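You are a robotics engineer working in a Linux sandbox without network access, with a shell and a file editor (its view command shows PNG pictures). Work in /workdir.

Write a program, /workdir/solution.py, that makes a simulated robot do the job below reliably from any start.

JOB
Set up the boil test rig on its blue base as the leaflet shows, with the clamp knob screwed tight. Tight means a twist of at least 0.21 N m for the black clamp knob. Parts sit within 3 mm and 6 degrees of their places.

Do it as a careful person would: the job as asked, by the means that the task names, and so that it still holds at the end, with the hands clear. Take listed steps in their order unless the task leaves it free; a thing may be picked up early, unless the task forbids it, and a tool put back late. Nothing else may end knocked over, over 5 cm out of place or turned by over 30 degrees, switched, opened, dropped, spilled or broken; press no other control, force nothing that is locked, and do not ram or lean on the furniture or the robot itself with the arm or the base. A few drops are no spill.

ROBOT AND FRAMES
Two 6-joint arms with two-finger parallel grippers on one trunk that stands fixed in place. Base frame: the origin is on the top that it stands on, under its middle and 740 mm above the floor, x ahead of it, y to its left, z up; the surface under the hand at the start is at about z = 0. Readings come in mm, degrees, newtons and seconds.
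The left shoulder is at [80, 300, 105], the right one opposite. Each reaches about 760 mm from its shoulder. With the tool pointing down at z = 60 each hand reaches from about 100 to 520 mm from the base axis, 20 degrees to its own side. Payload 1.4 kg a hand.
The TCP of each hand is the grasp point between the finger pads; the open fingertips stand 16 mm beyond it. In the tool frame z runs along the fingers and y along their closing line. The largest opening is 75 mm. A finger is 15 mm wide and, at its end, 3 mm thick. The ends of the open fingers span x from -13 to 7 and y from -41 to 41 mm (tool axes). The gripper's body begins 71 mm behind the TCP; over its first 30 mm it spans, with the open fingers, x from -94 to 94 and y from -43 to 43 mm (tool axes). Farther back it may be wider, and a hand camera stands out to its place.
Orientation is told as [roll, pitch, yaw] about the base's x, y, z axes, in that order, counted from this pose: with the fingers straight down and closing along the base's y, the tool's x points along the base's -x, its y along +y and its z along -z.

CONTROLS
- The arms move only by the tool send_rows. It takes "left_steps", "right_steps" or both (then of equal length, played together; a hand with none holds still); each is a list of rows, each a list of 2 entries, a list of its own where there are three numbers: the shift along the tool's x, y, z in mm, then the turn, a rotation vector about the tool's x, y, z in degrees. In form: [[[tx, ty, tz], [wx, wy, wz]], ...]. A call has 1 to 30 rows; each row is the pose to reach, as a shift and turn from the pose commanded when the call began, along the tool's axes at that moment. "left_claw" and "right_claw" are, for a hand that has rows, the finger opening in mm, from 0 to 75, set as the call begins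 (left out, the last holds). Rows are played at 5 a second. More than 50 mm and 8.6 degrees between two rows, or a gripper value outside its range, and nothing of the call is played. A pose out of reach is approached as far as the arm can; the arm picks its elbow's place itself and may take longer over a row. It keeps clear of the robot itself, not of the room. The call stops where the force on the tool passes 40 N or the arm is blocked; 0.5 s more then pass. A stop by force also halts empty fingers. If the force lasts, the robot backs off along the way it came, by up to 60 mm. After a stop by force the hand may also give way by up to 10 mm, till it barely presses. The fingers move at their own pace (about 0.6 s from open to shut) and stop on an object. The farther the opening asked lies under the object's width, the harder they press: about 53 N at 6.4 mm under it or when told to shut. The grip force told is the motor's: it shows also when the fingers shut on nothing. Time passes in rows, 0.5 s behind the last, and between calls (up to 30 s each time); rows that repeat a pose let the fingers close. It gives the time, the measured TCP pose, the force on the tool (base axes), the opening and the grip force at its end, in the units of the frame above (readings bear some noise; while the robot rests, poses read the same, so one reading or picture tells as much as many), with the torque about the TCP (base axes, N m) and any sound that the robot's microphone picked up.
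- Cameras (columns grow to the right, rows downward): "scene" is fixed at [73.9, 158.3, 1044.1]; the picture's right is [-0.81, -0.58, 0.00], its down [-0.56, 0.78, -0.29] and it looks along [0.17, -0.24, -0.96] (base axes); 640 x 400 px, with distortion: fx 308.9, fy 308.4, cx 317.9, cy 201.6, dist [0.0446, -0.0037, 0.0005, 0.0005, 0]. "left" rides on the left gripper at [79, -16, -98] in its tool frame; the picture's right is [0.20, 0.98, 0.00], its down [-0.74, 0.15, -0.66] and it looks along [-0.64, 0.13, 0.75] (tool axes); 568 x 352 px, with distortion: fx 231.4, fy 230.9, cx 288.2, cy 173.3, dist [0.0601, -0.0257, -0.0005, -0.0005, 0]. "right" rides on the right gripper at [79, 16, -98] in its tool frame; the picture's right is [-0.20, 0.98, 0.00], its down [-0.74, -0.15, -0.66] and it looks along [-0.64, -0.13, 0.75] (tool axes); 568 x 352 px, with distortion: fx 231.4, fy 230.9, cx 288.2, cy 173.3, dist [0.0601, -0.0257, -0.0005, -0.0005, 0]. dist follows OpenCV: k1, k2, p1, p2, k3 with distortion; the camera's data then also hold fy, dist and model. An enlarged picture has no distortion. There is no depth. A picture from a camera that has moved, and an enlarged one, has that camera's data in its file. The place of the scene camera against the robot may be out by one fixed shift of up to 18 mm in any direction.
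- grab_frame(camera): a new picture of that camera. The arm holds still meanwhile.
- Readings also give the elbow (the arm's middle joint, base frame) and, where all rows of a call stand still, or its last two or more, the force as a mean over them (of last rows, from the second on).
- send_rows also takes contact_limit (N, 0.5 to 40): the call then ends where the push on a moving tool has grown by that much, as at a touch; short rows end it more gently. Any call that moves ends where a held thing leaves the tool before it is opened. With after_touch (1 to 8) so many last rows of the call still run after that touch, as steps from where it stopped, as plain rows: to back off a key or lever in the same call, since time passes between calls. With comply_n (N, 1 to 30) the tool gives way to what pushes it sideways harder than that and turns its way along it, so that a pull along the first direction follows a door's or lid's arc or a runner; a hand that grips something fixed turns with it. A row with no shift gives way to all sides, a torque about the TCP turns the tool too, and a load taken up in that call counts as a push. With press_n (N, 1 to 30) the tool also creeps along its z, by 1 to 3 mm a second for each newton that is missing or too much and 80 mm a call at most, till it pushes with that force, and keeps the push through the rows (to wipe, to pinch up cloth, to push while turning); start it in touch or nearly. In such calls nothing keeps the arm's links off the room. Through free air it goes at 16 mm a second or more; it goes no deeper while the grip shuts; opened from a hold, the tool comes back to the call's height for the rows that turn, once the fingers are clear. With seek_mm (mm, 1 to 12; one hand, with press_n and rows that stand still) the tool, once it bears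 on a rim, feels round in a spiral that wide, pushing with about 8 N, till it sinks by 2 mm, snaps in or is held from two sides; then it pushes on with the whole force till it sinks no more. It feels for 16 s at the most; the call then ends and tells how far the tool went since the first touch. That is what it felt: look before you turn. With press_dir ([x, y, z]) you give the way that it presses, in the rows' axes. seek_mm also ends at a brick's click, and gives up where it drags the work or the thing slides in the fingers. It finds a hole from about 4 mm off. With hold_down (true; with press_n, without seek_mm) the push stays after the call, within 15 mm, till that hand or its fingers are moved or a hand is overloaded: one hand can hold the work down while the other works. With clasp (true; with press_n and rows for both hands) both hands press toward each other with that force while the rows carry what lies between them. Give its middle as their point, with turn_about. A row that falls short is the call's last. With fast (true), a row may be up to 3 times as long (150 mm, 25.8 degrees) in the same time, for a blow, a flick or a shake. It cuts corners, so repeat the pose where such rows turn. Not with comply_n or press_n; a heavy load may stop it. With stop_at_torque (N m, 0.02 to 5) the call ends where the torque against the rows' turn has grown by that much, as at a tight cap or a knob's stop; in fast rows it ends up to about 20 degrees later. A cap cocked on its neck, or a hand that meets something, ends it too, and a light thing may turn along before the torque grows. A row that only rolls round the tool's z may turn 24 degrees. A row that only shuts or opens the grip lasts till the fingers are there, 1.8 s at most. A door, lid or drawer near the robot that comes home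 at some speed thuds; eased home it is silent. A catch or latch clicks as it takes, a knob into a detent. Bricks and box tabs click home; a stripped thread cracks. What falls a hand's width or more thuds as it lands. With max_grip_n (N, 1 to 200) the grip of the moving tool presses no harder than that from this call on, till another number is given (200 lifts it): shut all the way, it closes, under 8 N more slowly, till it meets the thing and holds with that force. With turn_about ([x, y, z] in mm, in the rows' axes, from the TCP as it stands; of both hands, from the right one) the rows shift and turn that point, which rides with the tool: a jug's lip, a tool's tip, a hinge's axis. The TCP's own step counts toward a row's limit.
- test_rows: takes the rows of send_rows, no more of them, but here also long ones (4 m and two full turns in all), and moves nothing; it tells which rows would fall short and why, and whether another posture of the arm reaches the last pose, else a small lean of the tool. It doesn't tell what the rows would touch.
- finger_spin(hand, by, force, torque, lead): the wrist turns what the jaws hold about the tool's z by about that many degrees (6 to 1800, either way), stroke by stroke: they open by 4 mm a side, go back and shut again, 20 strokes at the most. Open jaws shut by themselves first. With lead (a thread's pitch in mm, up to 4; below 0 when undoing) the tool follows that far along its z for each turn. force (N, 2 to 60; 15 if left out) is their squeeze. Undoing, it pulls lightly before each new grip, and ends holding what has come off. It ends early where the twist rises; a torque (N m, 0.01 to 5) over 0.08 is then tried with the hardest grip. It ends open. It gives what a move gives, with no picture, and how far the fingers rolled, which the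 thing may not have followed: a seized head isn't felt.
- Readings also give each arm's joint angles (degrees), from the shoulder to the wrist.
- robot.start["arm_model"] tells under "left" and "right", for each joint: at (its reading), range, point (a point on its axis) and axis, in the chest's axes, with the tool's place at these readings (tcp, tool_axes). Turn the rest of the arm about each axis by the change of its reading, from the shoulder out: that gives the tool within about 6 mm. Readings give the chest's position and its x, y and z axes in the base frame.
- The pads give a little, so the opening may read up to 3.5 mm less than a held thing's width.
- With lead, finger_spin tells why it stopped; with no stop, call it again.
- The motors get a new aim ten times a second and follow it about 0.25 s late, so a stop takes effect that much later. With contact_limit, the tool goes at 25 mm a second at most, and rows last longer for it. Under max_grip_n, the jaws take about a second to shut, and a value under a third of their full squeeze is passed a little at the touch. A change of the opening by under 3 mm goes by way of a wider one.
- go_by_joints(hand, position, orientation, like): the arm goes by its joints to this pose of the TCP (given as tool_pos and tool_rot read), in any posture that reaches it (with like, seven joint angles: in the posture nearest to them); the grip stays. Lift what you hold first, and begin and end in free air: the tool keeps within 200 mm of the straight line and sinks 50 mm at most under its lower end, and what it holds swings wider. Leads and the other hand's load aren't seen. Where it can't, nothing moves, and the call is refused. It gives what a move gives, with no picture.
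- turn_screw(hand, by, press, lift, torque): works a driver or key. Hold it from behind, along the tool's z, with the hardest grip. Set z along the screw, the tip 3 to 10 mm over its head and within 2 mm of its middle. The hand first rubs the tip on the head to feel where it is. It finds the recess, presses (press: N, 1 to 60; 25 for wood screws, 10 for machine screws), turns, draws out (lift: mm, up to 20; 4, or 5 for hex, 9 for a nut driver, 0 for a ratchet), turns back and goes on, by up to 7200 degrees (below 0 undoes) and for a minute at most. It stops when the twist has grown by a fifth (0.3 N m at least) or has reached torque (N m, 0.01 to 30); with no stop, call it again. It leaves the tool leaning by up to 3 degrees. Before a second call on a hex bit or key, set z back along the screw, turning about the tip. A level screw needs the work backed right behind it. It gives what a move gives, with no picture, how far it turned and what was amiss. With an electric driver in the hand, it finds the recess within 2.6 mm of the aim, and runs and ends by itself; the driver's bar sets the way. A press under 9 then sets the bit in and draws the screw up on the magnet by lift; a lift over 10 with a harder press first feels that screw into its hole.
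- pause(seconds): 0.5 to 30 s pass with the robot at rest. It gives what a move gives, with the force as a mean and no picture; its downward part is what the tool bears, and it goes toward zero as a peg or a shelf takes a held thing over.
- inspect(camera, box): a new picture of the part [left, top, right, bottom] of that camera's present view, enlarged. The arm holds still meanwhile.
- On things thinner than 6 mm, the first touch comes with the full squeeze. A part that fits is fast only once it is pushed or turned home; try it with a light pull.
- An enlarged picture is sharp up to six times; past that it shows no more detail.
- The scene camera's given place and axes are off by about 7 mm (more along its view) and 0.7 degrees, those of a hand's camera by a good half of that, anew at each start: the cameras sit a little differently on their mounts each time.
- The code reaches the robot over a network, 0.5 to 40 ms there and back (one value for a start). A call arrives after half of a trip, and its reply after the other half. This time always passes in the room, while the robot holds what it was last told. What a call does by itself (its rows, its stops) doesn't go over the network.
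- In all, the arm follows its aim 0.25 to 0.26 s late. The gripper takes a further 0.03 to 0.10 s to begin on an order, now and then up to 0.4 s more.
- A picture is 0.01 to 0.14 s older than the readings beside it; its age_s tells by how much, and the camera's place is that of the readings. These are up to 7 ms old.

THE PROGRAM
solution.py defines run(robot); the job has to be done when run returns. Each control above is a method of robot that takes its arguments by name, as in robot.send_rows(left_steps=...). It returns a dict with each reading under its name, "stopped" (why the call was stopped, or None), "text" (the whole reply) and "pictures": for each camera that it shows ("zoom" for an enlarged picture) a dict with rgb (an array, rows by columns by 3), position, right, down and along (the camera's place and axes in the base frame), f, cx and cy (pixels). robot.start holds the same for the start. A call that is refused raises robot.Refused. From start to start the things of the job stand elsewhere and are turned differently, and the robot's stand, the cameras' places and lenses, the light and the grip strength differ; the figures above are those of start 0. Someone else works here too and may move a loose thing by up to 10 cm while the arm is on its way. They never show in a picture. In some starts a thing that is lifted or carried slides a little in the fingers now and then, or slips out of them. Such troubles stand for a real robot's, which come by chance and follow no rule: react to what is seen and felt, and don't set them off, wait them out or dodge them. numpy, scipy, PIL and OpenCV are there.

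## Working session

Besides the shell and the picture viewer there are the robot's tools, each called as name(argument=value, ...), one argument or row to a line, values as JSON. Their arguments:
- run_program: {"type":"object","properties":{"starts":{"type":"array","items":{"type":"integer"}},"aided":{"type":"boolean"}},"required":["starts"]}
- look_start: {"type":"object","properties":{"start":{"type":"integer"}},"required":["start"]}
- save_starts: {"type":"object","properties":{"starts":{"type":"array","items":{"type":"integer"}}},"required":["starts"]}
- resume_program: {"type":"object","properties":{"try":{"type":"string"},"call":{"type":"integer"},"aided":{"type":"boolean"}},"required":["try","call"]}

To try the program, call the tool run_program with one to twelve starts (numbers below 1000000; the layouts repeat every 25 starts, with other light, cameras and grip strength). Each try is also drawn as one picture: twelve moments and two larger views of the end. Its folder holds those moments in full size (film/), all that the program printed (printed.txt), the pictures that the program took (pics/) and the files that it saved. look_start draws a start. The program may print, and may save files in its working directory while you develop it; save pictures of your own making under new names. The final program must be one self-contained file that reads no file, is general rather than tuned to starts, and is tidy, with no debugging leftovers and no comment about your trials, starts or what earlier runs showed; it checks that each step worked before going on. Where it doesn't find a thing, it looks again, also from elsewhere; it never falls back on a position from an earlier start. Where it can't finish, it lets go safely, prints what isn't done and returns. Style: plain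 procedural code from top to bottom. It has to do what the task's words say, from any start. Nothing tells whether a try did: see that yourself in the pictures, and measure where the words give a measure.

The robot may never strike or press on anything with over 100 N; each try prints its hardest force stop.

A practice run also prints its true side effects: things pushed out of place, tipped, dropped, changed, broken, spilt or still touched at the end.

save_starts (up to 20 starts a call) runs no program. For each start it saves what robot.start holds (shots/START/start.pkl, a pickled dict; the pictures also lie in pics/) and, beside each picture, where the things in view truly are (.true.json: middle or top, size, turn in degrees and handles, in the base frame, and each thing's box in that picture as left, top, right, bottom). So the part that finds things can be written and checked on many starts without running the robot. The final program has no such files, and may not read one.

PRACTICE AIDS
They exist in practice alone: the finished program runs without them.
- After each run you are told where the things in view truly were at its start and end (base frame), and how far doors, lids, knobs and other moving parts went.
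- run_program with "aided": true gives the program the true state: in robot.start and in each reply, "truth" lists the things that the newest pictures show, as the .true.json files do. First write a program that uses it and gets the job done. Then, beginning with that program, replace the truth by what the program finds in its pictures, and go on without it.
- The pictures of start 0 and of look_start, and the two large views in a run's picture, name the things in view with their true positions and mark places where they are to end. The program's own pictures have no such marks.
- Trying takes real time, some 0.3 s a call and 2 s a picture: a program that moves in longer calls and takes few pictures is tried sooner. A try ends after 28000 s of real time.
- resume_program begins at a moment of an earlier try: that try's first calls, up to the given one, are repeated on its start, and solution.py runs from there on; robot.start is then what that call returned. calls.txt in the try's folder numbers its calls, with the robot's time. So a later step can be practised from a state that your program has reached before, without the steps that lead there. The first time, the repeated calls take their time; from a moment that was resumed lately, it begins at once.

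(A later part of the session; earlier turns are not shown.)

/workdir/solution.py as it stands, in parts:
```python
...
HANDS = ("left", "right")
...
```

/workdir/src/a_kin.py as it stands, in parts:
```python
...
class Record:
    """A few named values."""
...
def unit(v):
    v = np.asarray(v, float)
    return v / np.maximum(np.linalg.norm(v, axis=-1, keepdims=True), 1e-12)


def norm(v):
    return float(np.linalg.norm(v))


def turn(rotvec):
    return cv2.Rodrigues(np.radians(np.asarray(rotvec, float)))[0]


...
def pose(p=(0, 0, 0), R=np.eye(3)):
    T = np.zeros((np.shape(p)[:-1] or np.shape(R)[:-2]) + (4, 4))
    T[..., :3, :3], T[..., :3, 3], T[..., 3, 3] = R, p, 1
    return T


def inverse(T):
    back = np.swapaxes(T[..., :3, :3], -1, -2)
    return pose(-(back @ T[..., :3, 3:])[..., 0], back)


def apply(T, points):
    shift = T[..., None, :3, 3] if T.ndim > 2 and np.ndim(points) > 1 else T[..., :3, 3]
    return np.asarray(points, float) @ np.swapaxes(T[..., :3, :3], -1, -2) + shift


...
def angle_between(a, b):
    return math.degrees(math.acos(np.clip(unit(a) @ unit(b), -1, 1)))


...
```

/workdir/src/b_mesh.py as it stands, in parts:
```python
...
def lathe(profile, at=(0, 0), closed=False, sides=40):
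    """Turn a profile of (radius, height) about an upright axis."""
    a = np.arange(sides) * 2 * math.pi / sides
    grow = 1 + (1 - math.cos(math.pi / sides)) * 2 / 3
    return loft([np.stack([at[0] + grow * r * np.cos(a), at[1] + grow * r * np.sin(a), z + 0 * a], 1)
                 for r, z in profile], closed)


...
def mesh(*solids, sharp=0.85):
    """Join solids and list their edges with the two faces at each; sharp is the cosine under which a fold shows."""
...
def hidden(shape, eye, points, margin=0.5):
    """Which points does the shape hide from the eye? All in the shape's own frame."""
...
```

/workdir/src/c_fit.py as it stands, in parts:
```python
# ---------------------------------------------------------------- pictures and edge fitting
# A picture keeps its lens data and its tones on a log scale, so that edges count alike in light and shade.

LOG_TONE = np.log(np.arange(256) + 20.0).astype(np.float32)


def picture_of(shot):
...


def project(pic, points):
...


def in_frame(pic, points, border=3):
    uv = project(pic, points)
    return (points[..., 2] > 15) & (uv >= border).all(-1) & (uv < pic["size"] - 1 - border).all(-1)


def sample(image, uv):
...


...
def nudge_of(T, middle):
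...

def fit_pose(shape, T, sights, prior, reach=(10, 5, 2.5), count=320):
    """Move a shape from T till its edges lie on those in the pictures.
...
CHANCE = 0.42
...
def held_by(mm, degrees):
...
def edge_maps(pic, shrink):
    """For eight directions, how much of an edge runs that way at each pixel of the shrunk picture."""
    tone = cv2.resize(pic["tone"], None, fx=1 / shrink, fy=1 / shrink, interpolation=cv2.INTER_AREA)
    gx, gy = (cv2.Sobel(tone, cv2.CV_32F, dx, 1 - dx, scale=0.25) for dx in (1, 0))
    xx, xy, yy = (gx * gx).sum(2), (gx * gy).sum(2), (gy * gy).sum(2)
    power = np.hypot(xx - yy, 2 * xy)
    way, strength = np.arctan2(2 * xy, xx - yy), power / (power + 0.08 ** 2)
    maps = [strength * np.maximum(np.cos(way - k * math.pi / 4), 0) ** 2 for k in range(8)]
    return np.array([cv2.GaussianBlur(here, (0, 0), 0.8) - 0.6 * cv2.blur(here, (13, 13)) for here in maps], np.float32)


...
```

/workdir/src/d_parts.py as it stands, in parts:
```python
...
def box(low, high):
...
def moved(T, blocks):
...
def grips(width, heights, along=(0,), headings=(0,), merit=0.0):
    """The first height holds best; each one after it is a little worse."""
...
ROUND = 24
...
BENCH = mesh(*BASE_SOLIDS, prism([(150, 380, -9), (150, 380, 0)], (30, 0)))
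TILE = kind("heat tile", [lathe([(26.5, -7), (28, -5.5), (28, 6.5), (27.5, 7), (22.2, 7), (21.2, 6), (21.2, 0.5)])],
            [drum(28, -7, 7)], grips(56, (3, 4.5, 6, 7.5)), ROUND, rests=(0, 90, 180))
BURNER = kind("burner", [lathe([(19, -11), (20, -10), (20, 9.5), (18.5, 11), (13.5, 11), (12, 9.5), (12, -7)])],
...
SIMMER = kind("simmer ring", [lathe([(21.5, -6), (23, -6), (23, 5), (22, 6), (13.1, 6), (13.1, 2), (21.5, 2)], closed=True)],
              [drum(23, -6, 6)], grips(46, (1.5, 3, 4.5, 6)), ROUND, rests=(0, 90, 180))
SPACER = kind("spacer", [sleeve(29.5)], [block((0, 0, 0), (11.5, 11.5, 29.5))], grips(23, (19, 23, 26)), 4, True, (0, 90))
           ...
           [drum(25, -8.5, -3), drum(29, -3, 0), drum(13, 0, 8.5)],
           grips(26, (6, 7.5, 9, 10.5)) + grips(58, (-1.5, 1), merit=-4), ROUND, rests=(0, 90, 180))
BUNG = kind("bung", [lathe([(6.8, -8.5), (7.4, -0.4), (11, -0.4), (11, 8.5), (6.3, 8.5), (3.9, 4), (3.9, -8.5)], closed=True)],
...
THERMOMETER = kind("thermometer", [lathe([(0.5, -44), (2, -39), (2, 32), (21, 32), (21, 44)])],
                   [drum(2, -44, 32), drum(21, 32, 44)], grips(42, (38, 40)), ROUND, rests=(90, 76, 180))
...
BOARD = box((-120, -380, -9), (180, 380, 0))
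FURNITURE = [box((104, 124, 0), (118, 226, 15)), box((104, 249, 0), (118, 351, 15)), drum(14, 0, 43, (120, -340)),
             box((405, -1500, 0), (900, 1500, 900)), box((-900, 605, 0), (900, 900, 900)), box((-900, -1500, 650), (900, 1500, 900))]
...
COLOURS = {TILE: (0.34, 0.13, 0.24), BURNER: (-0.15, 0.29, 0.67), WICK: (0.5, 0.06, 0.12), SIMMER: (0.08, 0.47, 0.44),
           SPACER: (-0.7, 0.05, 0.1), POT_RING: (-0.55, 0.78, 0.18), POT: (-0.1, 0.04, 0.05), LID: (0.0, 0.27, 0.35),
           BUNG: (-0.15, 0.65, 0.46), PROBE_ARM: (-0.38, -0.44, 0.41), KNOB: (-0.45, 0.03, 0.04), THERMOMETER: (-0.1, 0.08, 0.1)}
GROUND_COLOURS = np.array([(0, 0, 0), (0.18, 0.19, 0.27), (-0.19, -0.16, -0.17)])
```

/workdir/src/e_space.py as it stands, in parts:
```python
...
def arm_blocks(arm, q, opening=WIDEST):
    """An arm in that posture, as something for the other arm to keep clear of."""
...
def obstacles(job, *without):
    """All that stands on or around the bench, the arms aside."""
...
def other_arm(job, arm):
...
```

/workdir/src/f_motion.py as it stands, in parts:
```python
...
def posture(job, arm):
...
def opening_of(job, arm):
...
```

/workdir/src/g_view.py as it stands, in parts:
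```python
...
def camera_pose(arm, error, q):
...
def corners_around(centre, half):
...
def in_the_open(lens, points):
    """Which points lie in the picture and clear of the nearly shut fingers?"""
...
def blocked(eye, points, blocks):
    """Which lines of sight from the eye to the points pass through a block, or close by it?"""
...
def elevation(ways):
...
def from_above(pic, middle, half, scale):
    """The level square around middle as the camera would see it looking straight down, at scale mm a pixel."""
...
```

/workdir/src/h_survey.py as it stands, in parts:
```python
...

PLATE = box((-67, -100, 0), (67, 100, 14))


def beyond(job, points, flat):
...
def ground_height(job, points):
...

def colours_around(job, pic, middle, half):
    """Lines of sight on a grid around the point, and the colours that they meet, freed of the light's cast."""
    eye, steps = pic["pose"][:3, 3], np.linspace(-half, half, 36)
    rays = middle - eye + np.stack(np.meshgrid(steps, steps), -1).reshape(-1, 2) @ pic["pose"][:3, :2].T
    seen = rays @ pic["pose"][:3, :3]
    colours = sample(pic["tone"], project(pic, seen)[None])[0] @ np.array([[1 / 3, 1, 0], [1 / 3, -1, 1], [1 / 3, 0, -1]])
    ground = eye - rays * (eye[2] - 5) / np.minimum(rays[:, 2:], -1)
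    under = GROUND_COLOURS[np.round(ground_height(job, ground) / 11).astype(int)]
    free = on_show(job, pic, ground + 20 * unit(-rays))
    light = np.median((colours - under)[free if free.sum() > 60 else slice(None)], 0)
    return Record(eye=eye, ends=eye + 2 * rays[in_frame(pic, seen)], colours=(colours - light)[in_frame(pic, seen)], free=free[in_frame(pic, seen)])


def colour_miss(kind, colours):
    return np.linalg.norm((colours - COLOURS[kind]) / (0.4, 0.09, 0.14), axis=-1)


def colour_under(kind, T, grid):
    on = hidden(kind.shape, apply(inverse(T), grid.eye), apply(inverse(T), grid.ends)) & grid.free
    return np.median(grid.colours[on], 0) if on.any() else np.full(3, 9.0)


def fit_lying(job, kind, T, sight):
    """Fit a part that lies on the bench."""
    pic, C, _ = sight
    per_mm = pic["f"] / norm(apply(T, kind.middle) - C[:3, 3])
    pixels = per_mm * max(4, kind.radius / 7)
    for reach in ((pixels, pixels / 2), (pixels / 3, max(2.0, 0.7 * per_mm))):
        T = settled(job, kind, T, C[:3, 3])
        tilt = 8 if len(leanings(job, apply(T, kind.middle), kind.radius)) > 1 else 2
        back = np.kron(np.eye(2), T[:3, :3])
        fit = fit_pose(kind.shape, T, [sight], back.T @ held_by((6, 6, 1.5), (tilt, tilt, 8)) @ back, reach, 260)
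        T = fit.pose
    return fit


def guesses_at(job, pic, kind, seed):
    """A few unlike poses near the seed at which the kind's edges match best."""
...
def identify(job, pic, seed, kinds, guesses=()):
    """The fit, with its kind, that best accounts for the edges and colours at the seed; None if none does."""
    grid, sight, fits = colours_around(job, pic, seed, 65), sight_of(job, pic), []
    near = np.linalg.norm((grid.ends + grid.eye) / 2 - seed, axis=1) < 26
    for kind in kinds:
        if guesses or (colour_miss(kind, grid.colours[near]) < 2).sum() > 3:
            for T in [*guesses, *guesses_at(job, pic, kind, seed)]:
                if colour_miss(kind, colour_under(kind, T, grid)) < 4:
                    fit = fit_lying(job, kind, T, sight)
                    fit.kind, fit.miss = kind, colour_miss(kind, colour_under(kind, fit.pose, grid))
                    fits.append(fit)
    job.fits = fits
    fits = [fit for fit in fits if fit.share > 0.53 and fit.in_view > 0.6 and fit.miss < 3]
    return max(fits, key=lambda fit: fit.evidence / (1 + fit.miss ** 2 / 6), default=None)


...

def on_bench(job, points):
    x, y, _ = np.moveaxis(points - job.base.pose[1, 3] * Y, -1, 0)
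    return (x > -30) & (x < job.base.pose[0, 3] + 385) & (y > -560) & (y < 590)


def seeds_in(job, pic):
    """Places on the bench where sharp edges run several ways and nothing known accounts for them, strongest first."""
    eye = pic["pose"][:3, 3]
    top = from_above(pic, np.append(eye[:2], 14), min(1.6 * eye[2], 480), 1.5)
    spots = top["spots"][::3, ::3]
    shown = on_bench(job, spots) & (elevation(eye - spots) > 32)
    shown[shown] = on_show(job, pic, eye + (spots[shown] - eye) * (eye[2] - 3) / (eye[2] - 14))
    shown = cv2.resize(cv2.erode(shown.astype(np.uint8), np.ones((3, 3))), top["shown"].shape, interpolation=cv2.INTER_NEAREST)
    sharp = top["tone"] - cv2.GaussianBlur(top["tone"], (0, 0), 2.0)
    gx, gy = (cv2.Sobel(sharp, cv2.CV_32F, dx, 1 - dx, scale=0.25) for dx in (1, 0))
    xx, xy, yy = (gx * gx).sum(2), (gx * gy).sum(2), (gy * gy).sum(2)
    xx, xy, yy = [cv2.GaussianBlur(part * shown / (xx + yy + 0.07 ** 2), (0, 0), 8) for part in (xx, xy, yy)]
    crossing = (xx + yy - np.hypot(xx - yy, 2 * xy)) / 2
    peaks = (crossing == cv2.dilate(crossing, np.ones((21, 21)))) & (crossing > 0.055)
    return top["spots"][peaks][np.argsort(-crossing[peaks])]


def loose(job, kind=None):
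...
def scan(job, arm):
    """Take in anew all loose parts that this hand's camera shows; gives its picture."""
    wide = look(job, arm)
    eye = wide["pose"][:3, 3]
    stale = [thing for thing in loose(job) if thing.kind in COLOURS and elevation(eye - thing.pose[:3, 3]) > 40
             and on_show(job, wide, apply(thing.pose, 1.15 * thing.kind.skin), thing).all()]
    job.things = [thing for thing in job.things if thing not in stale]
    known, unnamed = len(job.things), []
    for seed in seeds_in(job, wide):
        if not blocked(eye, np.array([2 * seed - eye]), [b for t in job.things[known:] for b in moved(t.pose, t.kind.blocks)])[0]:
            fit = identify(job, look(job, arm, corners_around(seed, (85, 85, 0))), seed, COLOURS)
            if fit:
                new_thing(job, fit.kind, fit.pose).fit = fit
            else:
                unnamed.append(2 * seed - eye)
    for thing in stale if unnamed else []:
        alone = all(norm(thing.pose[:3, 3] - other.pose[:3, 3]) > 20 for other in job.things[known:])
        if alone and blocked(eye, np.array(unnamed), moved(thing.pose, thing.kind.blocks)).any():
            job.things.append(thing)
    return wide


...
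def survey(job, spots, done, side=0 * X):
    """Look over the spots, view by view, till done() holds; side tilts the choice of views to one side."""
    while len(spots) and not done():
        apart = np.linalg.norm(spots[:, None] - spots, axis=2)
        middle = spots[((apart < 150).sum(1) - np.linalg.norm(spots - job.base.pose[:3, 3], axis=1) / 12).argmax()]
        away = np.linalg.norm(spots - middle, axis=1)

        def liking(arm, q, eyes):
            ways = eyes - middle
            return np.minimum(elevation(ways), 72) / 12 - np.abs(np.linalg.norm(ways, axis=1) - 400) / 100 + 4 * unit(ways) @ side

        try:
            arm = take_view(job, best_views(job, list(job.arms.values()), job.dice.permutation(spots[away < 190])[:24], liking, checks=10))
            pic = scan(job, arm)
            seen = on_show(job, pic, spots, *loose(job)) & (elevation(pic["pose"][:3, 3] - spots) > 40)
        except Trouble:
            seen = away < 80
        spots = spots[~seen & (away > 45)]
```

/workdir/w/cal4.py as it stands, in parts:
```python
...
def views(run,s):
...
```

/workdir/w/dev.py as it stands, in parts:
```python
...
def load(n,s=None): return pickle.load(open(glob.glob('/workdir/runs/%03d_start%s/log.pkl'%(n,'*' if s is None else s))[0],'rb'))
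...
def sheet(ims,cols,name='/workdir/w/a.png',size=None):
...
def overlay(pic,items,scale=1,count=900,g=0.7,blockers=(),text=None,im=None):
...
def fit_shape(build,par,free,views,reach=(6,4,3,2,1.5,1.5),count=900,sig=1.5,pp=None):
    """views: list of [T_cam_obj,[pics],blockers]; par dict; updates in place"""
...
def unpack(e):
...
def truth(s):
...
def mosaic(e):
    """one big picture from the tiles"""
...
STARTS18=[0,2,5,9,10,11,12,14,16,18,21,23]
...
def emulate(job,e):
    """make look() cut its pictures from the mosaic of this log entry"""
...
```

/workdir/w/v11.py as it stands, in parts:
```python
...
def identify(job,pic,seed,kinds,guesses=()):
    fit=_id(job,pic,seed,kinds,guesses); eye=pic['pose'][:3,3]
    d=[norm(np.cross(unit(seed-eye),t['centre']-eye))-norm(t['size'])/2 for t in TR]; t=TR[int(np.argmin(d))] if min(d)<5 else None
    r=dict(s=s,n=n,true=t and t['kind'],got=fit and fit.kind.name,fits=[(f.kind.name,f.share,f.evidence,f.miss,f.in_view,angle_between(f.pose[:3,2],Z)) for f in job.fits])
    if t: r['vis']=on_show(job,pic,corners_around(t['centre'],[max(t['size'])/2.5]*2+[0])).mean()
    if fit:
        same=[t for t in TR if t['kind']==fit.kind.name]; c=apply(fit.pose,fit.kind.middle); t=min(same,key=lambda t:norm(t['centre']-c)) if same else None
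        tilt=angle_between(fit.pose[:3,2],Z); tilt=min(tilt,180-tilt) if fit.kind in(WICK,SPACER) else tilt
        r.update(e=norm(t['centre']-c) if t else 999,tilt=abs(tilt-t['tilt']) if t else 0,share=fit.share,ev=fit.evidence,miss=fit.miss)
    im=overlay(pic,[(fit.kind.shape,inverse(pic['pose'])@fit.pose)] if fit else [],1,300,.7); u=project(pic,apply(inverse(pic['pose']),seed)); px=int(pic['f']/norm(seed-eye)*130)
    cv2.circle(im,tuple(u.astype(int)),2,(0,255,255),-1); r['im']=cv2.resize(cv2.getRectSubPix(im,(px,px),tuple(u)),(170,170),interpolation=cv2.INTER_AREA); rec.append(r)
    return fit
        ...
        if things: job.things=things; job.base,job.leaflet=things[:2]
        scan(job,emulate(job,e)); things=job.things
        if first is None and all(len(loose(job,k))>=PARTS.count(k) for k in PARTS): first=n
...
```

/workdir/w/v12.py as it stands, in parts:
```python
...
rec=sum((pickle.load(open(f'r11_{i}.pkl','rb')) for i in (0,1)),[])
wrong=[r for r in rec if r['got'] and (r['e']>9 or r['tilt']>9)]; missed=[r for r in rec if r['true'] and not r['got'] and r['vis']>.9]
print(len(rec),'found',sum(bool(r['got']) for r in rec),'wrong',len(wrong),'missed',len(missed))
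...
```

View /workdir/w/a.png

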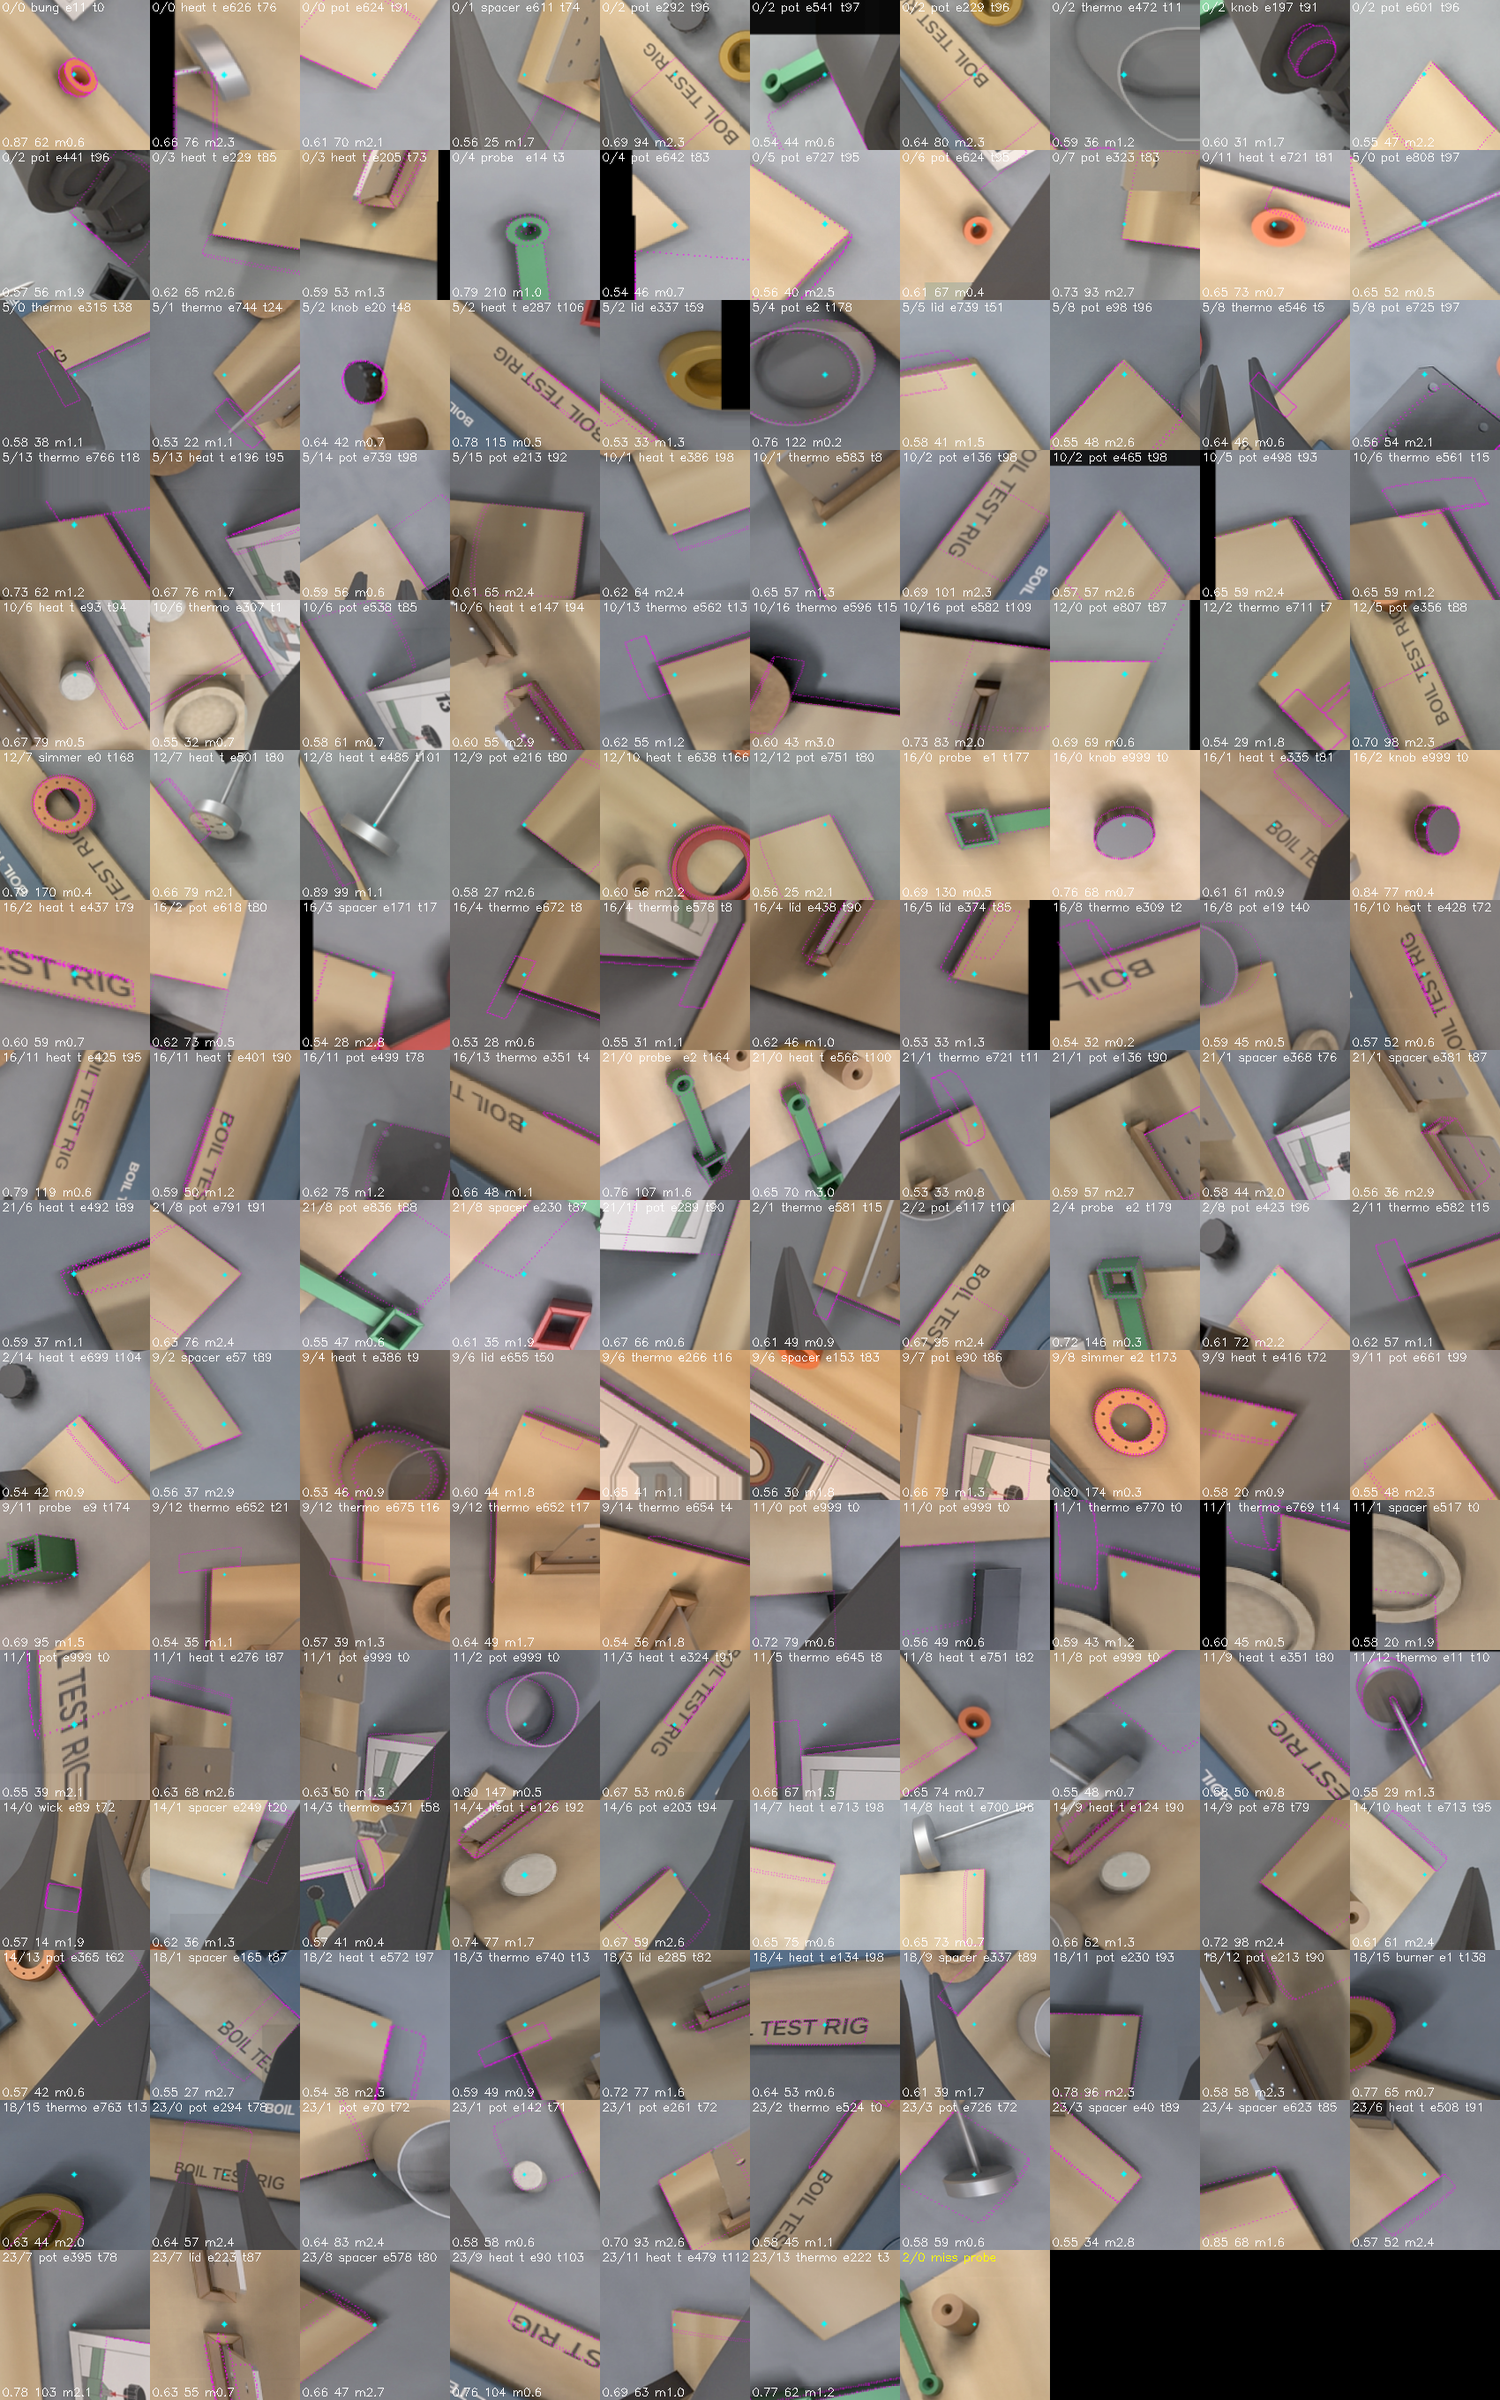

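```bash
cd /workdir && python - <<'E'
s=open('src/c_fit.py').read()
s=s.replace('''    return (points[..., 2] > 15) & (uv >= border).all(-1) & (uv < pic["size"] - 1 - border).all(-1)
''','''    inside = (points[..., 2] > 15) & (uv >= border).all(-1) & (uv < pic["size"] - 1 - border).all(-1)
    if "clear" in pic:
        inside[inside] = pic["clear"][tuple(uv[inside].astype(int).T // CELL)]
    return inside
''')
s=s.replace('''# A picture keeps its lens data and its tones on a log scale, so that edges count alike in light and shade.
''','''# A picture keeps its lens data and its tones on a log scale, so that edges count alike in light and shade.
# It may also tell which of its cells are clear of all that is known already; then only those count.

CELL = 4''')
s=s.replace('''    power = np.hypot(xx - yy, 2 * xy)
''','''    power = np.hypot(xx - yy, 2 * xy) * (pic["shown"][::shrink, ::shrink][:len(xx), :len(xx)] if "shown" in pic else 1)
''')
open('src/c_fit.py','w').write(s)
s=open('src/h_survey.py').read()
s=s.replace('''PLATE = box((-67, -100, 0), (67, 100, 14))
''','''PLATE = box((-67, -100, 0), (67, 100, 14))
BOARD_RIM = [box((x - 2, -382, -9), (x + 2, 382, -2)) for x in (-121, 181)] + [box((-122, y - 2, -9), (182, y + 2, -2)) for y in (-381, 381)]
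''')
i=s.index('def colours_around'); j=s.index('def colour_miss')
s=s[:i]+'''def colours_around(job, pic, middle):
    """Lines of sight on a grid around the point, and the colours that they meet, freed of the light's cast."""
    eye, steps = pic["pose"][:3, 3], np.linspace(-65, 65, 40)
    rays = middle - eye + np.stack(np.meshgrid(steps, steps), -1).reshape(-1, 2) @ pic["pose"][:3, :2].T
    rays = np.vstack([middle - eye, rays[in_frame(pic, rays @ pic["pose"][:3, :3])]])
    tones = sample(pic["tone"], project(pic, rays @ pic["pose"][:3, :3])[None])[0]
    colours = tones @ np.array([[1 / 3, 1, 0], [1 / 3, -1, 1], [1 / 3, 0, -1]])
    under = GROUND_COLOURS[np.round(ground_height(job, on_ground(eye, rays)) / 11).astype(int)]
    return Record(eye=eye, rays=rays, colours=colours - np.median(colours - under, 0))


def on_ground(eye, rays):
    return eye - unit(rays) * (eye[2] - 3) / np.minimum(unit(rays)[..., 2:], -0.1)


'''+s[j:]
s=s.replace("apply(inverse(T), grid.ends)) & grid.free","apply(inverse(T), grid.eye + 2 * grid.rays))")
s=s.replace('''def fit_lying(job, kind, T, sight):
    """Fit a part that lies on the bench."""
    pic, C, _ = sight
''','''def fit_lying(job, pic, kind, T):
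    """Fit a part that lies on the bench."""
    C = pic["pose"]
''').replace("fit_pose(kind.shape, T, [sight], back","fit_pose(kind.shape, T, [(pic, C, [])], back")
i=s.index('    grid, sight, fits = '); j=s.index('def on_bench')
s=s[:i]+'''    pic = with_clear_cells(job, pic)
    grid, fits = colours_around(job, pic, seed), []
    near = np.linalg.norm(grid.rays - grid.rays[0], axis=1) < 26
    for kind in kinds:
        if guesses or (colour_miss(kind, grid.colours[near]) < 2).sum() > 3:
            for T in [*guesses, *guesses_at(job, pic, kind, seed)]:
                if colour_miss(kind, colour_under(kind, T, grid)) < 4:
                    fit = fit_lying(job, pic, kind, T)
                    fit.kind, fit.miss = kind, colour_miss(kind, colour_under(kind, fit.pose, grid))
                    fits.append(fit)
    job.fits = fits
    fits = [fit for fit in fits if fit.share > 0.56 and fit.in_view > 0.6 and fit.miss < 3]
    return max(fits, key=lambda fit: fit.evidence / (1 + fit.miss ** 2 / 6), default=None)


def on_show(job, pic, points, blocks):
    """Which points does the picture show, with neither the arms nor these blocks in the way?"""
    eye, arm, other = pic["pose"][:3, 3], pic["arm"], other_arm(job, pic["arm"])
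    seen = in_frame(pic, apply(inverse(pic["pose"]), points), 0)
    shape, tool = pic["grippers"][HANDS.index(arm.hand)]
    seen[seen] = ~hidden(shape, apply(inverse(tool), eye), apply(inverse(tool), points[seen]))
    arms = arm_blocks(other, posture(job, other), opening_of(job, other)) + arm_blocks(arm, posture(job, arm))[4:]
    seen[seen] = ~blocked(eye, points[seen], blocks + arms)
    return seen


def with_clear_cells(job, pic):
    uv = np.stack(np.meshgrid(*(np.arange(0, size, CELL) for size in pic["size"]), indexing="ij"), -1) + (CELL - 1) / 2
    rays = np.concatenate([uv - pic["centre"], np.full(uv.shape[:2] + (1,), pic["f"])], -1) @ pic["pose"][:3, :3].T
    points = on_ground(pic["pose"][:3, 3], rays)
    clear = on_bench(job, points)
    clear[clear] = on_show(job, pic, points[clear], obstacles(job) + moved(job.base.pose, BOARD_RIM))
    return {**pic, "clear": cv2.erode(clear.astype(np.uint8), np.ones((2, 2))) > 0}


'''+s[j:]
i=s.index('    top = from_above(pic, np.append(eye[:2], 14)'); j=s.index('    sharp = top')
s=s[:i]+'''    top = from_above(with_clear_cells(job, pic), np.append(eye[:2], 14), min(1.6 * eye[2], 480), 1.5)
    shown = cv2.erode((top["shown"] & (elevation(eye - top["spots"]) > 32)).astype(np.uint8), np.ones((3, 3)))
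'''+s[j:]
s=s.replace("on_show(job, wide, apply(thing.pose, 1.15 * thing.kind.skin), thing).all()","on_show(job, wide, apply(thing.pose, 1.15 * thing.kind.skin), obstacles(job, thing)).all()")
s=s.replace("on_show(job, pic, spots, *loose(job))","on_show(job, pic, spots, obstacles(job, *loose(job)))")
s=s.replace("return (x > -30) & (x < job.base.pose[0, 3] + 385) & (y > -560) & (y < 590)","return (x > -45) & (x < job.base.pose[0, 3] + 400) & (y > -575) & (y < 600)")
open('src/h_survey.py','w').write(s)
s=open('src/d_parts.py').read()
s=s.replace("box((104, 124, 0), (118, 226, 15)), box((104, 249, 0), (118, 351, 15))","box((102, 122, 0), (120, 228, 15)), box((102, 247, 0), (120, 353, 15))")
open('src/d_parts.py','w').write(s)
E
cd w && sed -i "s/\[max(t\['size'\])\/2.5\]\*2+\[0\])).mean()/[max(t['size'])\/2.5]*2+[0]),obstacles(job,*loose(job))).mean()/" v11.py && sed -i 's/sheet(\[r\[.im.\] for r in wrong+missed\],10)/sheet([r["im"] for r in (wrong+missed)[:50]],10)/' v12.py && python - <<'E'
import json,glob
for s in (0,5,9,11,16,23):
  for f in glob.glob(f'/workdir/shots/{s}/pics/000_*.true.json'):
    for t in json.load(open(f))['things']:
      if 'board' in t['name'] and s==5: print(t)
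E
export OMP_NUM_THREADS=1; time (python v11.py 0 & python v11.py 1; wait); python v12.py
```

```text
{'name': 'boil test rig board', 'centre': [344.0, 80.0, 25.0], 'size': [760.0, 300.0, 49.0], 'yaw': -90.0, 'tilt': 0, 'foot_top_z': [0.0, 49.0], 'box': [248, 93, 534, 372]}
{'name': 'boil test rig board', 'centre': [344.0, 80.0, 25.0], 'size': [760.0, 300.0, 49.0], 'yaw': -90.0, 'tilt': 0, 'foot_top_z': [0.0, 49.0], 'box': [262, -9, 584, 167]}
{'name': 'boil test rig board', 'centre': [344.0, 80.0, 25.0], 'size': [760.0, 300.0, 49.0], 'yaw': -90.0, 'tilt': 0, 'foot_top_z': [0.0, 49.0], 'box': [-9, -9, 548, 171]}
2 all at None missing ['bung'] extra ['wick'] 32
9 all at 7 missing [] extra [] 28
11 all at 9 missing [] extra ['thermometer', 'knob'] 33
14 all at 5 missing [] extra ['lid', 'knob'] 31
18 all at None missing ['wick'] extra ['spacer', 'heat tile'] 34
23 all at 6 missing [] extra ['knob'] 31
0 all at 9 missing [] extra ['pot'] 40
5 all at 8 missing [] extra ['spacer'] 32
10 all at 7 missing [] extra [] 28
12 all at None missing ['thermometer', 'pot ring'] extra ['pot', 'heat tile'] 32
16 all at 10 missing [] extra ['heat tile'] 35
21 all at 3 missing [] extra [] 29
449 found 347 wrong 44 missed 8
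real	3m17.051s
user	6m21.965s
sys	0m2.751s
```

View /workdir/w/a.png

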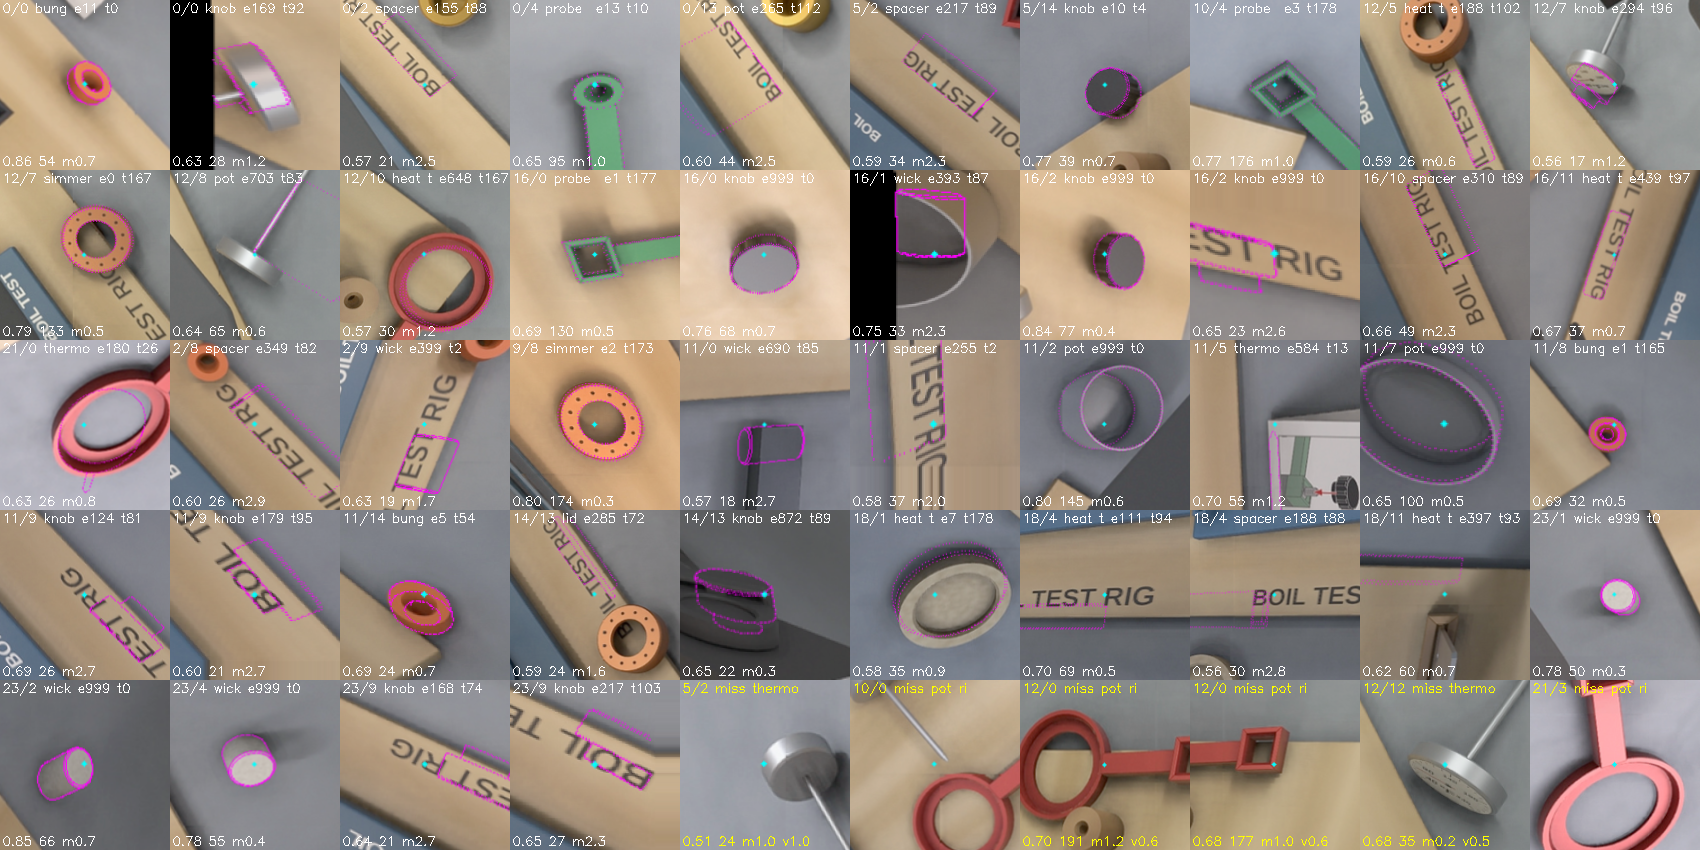

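```bash
cd /workdir && python - <<'E'
s=open('src/h_survey.py').read()
s=s.replace('''    fits = [fit for fit in fits if fit.share > 0.56 and fit.in_view > 0.6 and fit.miss < 3]
    return max(fits, key=lambda fit: fit.evidence / (1 + fit.miss ** 2 / 6), default=None)
''','''    fits = [fit for fit in fits if fit.share > 0.55 and (fit.in_view > 0.6 or fit.evidence > 80) and fit.trust * (fit.share - CHANCE) > 0.125]
    return max(fits, key=lambda fit: fit.trust * fit.evidence, default=None)
''')
s=s.replace('''                    fits.append(fit)
''','''                    usual = abs(angle_between(fit.pose[:3, 2], Z) - angle_between(kind.lies[0][:, 2], Z)) < 40
                    fit.trust = (1 if usual else 0.8) / (1 + fit.miss ** 2 / 5)
                    fits.append(fit)
''')
s=s.replace("(85, 85, 0)","(100, 100, 0)")
open('src/h_survey.py','w').write(s)
s=open('src/d_parts.py').read()
s=s.replace("grips(56, (3, 4.5, 6, 7.5)), ROUND, rests=(0, 90, 180))","grips(56, (3, 4.5, 6, 7.5)), ROUND, rests=(0, 180))")
s=s.replace("grips(46, (1.5, 3, 4.5, 6)), ROUND, rests=(0, 90, 180))","grips(46, (1.5, 3, 4.5, 6)), ROUND, rests=(0, 180))")
s=s.replace("merit=-4), ROUND, rests=(0, 90, 180))","merit=-4), ROUND, rests=(0, 180))")
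open('src/d_parts.py','w').write(s)
E
cd w; python - <<'E'
s=open('v11.py').read()
s=s.replace("scan(job,emulate(job,e)); things=job.things","before=list(job.things); scan(job,emulate(job,e)); things=job.things\n        for t in before:\n            if t not in things and not any(o.kind is t.kind and norm(o.pose[:3,3]-t.pose[:3,3])<15 for o in things) and any(u['kind']==t.kind.name and norm(u['centre']-apply(t.pose,t.kind.middle))<12 for u in TR): print('  lost',s,n,t.kind.name)")
open('v11.py','w').write(s)
s=open('v12.py').read()
s=s.replace("(r['e']>9 or r['tilt']>9)]","(r['e']>9 or r['tilt']>9) and not (r['e']==999 and r['ev']>45)]")
open('v12.py','w').write(s)
E
export OMP_NUM_THREADS=1; time (python v11.py 0 & python v11.py 1; wait); python v12.py
```

```text
2 all at None missing ['bung'] extra [] 25
9 all at 7 missing [] extra [] 23
11 all at 9 missing [] extra ['thermometer'] 28
14 all at 5 missing [] extra ['knob'] 26
18 all at None missing ['wick'] extra [] 26
23 all at 6 missing [] extra [] 25
  lost 0 2 bung
0 all at 6 missing [] extra ['pot'] 31
5 all at 8 missing [] extra ['knob'] 26
  lost 10 2 lid
10 all at 7 missing [] extra [] 24
12 all at None missing ['thermometer'] extra ['pot'] 25
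16 all at 8 missing [] extra [] 28
21 all at 2 missing [] extra [] 23
448 found 330 wrong 14 missed 11
real	2m37.222s
user	5m5.233s
sys	0m2.680s
```

View /workdir/w/a.png

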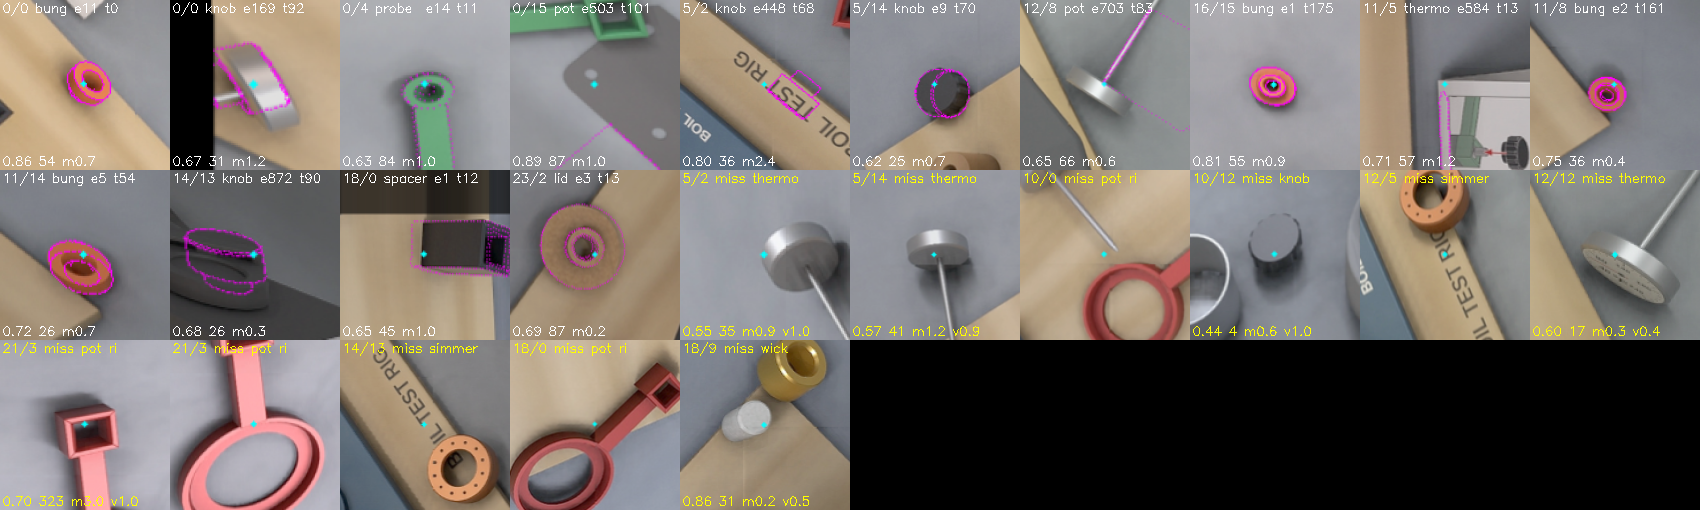

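```bash
cd /workdir && python - <<'E'
s=open('src/h_survey.py').read()
s=s.replace('''    fits = [fit for fit in fits if fit.share > 0.55 and (fit.in_view > 0.6 or fit.evidence > 80) and fit.trust * (fit.share - CHANCE) > 0.125]
''','''    fits = [fit for fit in fits if fit.in_view > 0.4 and fit.trust * (fit.share - CHANCE) * fit.in_view ** 0.5 > 0.11]
''')
s=s.replace("return np.linalg.norm((colours - COLOURS[kind]) / (0.4, 0.09, 0.14), axis=-1)","return np.linalg.norm((colours - COLOURS[kind]) / ((0.4, 0.07, 0.11) + 0.14 * np.abs(COLOURS[kind])), axis=-1)")
open('src/h_survey.py','w').write(s)
E
cd w; cat > v13.py <<'E'
exec(open('dev.py').read())
for s in (0,2,18,10):
  L=load(18,s); e=[e for e in L if e['tag']=='cal'][0]; B=e['state']['things'][0][1]
  for h in HANDS:
    a=e['state']['arms'][h]; arm=Record(hand=h,given_mount=a['given_mount'])
    print(s,h,a['error'][:6],a['error'][12:])
    if s==0:
      for q,seen,w in e['s'][h]:
        off=inverse(camera_pose(arm,a['error'],q)@seen)@B; m=nudge_of(off,BENCH['middle']); print('   ',q.round(),m,round(norm(w@m),1))
# thermometer shape
build=lambda p: mesh(lathe([(0.5,-44),(p['rs'],p['zs']),(p['rs'],p['z0']),(p['r']-p['c'],p['z0']),(p['r'],p['z0']+p['c']),(p['r'],p['z1']-p['d']),(p['r']-p['d'],p['z1'])]))
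par=dict(rs=2,zs=-39,z0=32,r=21,c=1,z1=44,d=1); views=[]
for s in STARTS18:
    L=load(18,s); t=[t for t in truth(s) if t['kind']=='thermometer'][0]
    for e in [e for e in L if e.get('by')=='scan']:
        pic=unpack(e); c=apply(inverse(pic['pose']),t['centre'])
        if in_the_open(pic,apply(inverse(pic['pose']),corners_around(t['centre'],(35,35,0)))).all() and norm(c)<470:
            big=mosaic(e); z=picture_of(dict(rgb=big['rgb'],f=big['f'],cx=big['centre'][0],cy=big['centre'][1]))
            fits=[fit_pose(THERMOMETER.shape,pose(t['centre'],turn(Z*(t['yaw']+y))@turn(X*t['tilt'])),[(z,pic['pose'],[])],held_by(4,3),(12,6,3,2)) for y in (0,90,180,270)]
            b=max(fits,key=lambda f:f.evidence)
            if b.share>.5: views.append([inverse(pic['pose'])@b.pose,[z]])
print(len(views)); fit_shape(build,par,list(par),views,reach=(4,3,2,1.5,1.5),pp=held_by(1.5,1))
ims=[]
for T,(z,) in views[:12]:
    u=project(z,apply(T,[0,0,25])); im=overlay(z,[(THERMOMETER.shape,T)],1,250,.8); ims.append(cv2.resize(cv2.getRectSubPix(im,(170,170),tuple(u)),(280,280)))
sheet(ims,6)
E
python v13.py
```

```text
0 left [ 0.04 -0.   -0.65  0.01 -1.18  1.64] [ 1.23 -5.65  0.06 -0.   -0.75  0.22 -1.52  0.84  1.65  0.13 -0.2  -0.08]
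    [-50.   1. -13.  57.  19. -84.] [ 1.15  1.16 -0.38  0.09  0.02  0.12] 3.3
    [-91.  -1.   5.  34. -46. 105.] [ 0.41 -0.02  0.17  0.1   0.16  0.19] 1.7
    [-91.  -9.  37.  -3. -48. -96.] [-0.72  0.01 -0.23  0.22 -0.11 -0.03] 2.2
    [-29. -37.  39.  29.  61. -26.] [-0.19 -0.99  0.19 -0.03  0.   -0.  ] 1.9
    [-103.  -18.    1.   79.  -16.   -8.] [ 0.45 -0.12 -0.19 -0.07  0.01 -0.04] 0.8
    [-80.  -4.   2.  29. -27. -96.] [-0.56 -0.22  0.24  0.02 -0.16 -0.3 ] 2.4
    [-99.  23. -18.  52. -53. 100.] [-0.07  0.14 -0.07 -0.23  0.01  0.  ] 1.7
0 right [-0.07 -0.42 -0.03 -6.7  -2.13  4.33] [-25.68  -7.21   1.5   -0.61  -0.87  -0.47   1.87   0.1    2.05  -0.4   -0.05   0.02]
    [ -8. -17.  13.  52. -51.  74.] [ 2.72 -0.84  0.03 -0.04  0.16  0.01] 5.2
    [ 37. -18. -18.  73.   9. 103.] [-0.82 -0.12  0.56  0.12  0.54 -0.32] 4.3
    [ 73. -30.  15.  83.   8.  26.] [-1.32 -0.65 -0.17  0.2   0.33 -0.38] 4.4
    [  63.    2.  -27.   84.   38. -106.] [-0.96  0.13  0.92 -0.24 -0.18  0.13] 2.8
    [ -25.   -3.   -6.   73.  -24. -110.] [ 0.38  0.24 -0.5  -0.01 -0.06  0.14] 1.6
    [-70.  -3.  41.  83. -60.  66.] [-2.37  5.19  0.42 -0.07 -0.55  0.77] 12.4
    [-42. -32.  39.  63. -60.  67.] [ 5.57  0.82  2.6   0.14 -0.6  -0.52] 13.7
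2 left [-0.04  0.12  0.07  1.03 -1.9  -2.12] [ 8.25 -2.44 -0.61 -0.19 -1.02 -0.26 -0.79  1.26 -5.33 -0.31 -0.13 -0.13]
2 right [-0.05 -0.24  0.23 -2.75 -0.62 -6.56] [-5.22  4.46  4.05  0.04 -0.88 -0.28  3.06  1.36  1.41 -0.71  0.16 -0.1 ]
18 left [-0.01  0.05 -0.55  2.69  0.58  0.05] [12.78  2.53 -2.2   0.11 -0.93 -0.03  1.4  -0.13  2.16  0.09 -0.14 -0.15]
18 right [ 0.06  0.72 -0.48  1.97  1.27 -2.43] [10.8   2.68 -1.34  0.08 -1.6   0.41 -2.26 -7.46 -2.87 -0.1   0.16  0.11]
10 left [ 0.06  0.04 -0.44  2.27  1.3  -2.58] [10.44  3.84 -2.03 -0.06 -0.77  0.35  1.15  0.29  7.67 -0.27 -0.08 -0.17]
10 right [-0.05 -0.1   0.09  4.36 -1.36 -2.86] [22.34 -0.54 -1.26 -0.06 -0.79 -0.3   1.   -2.96  0.61 -0.28  0.18  0.06]
11
rs=0.75(0.01) zs=-39.19(1.14) z0=31.92(0.20) r=20.87(0.04) c=0.03(0.03) z1=43.31(0.21) d=0.04(0.04)
```

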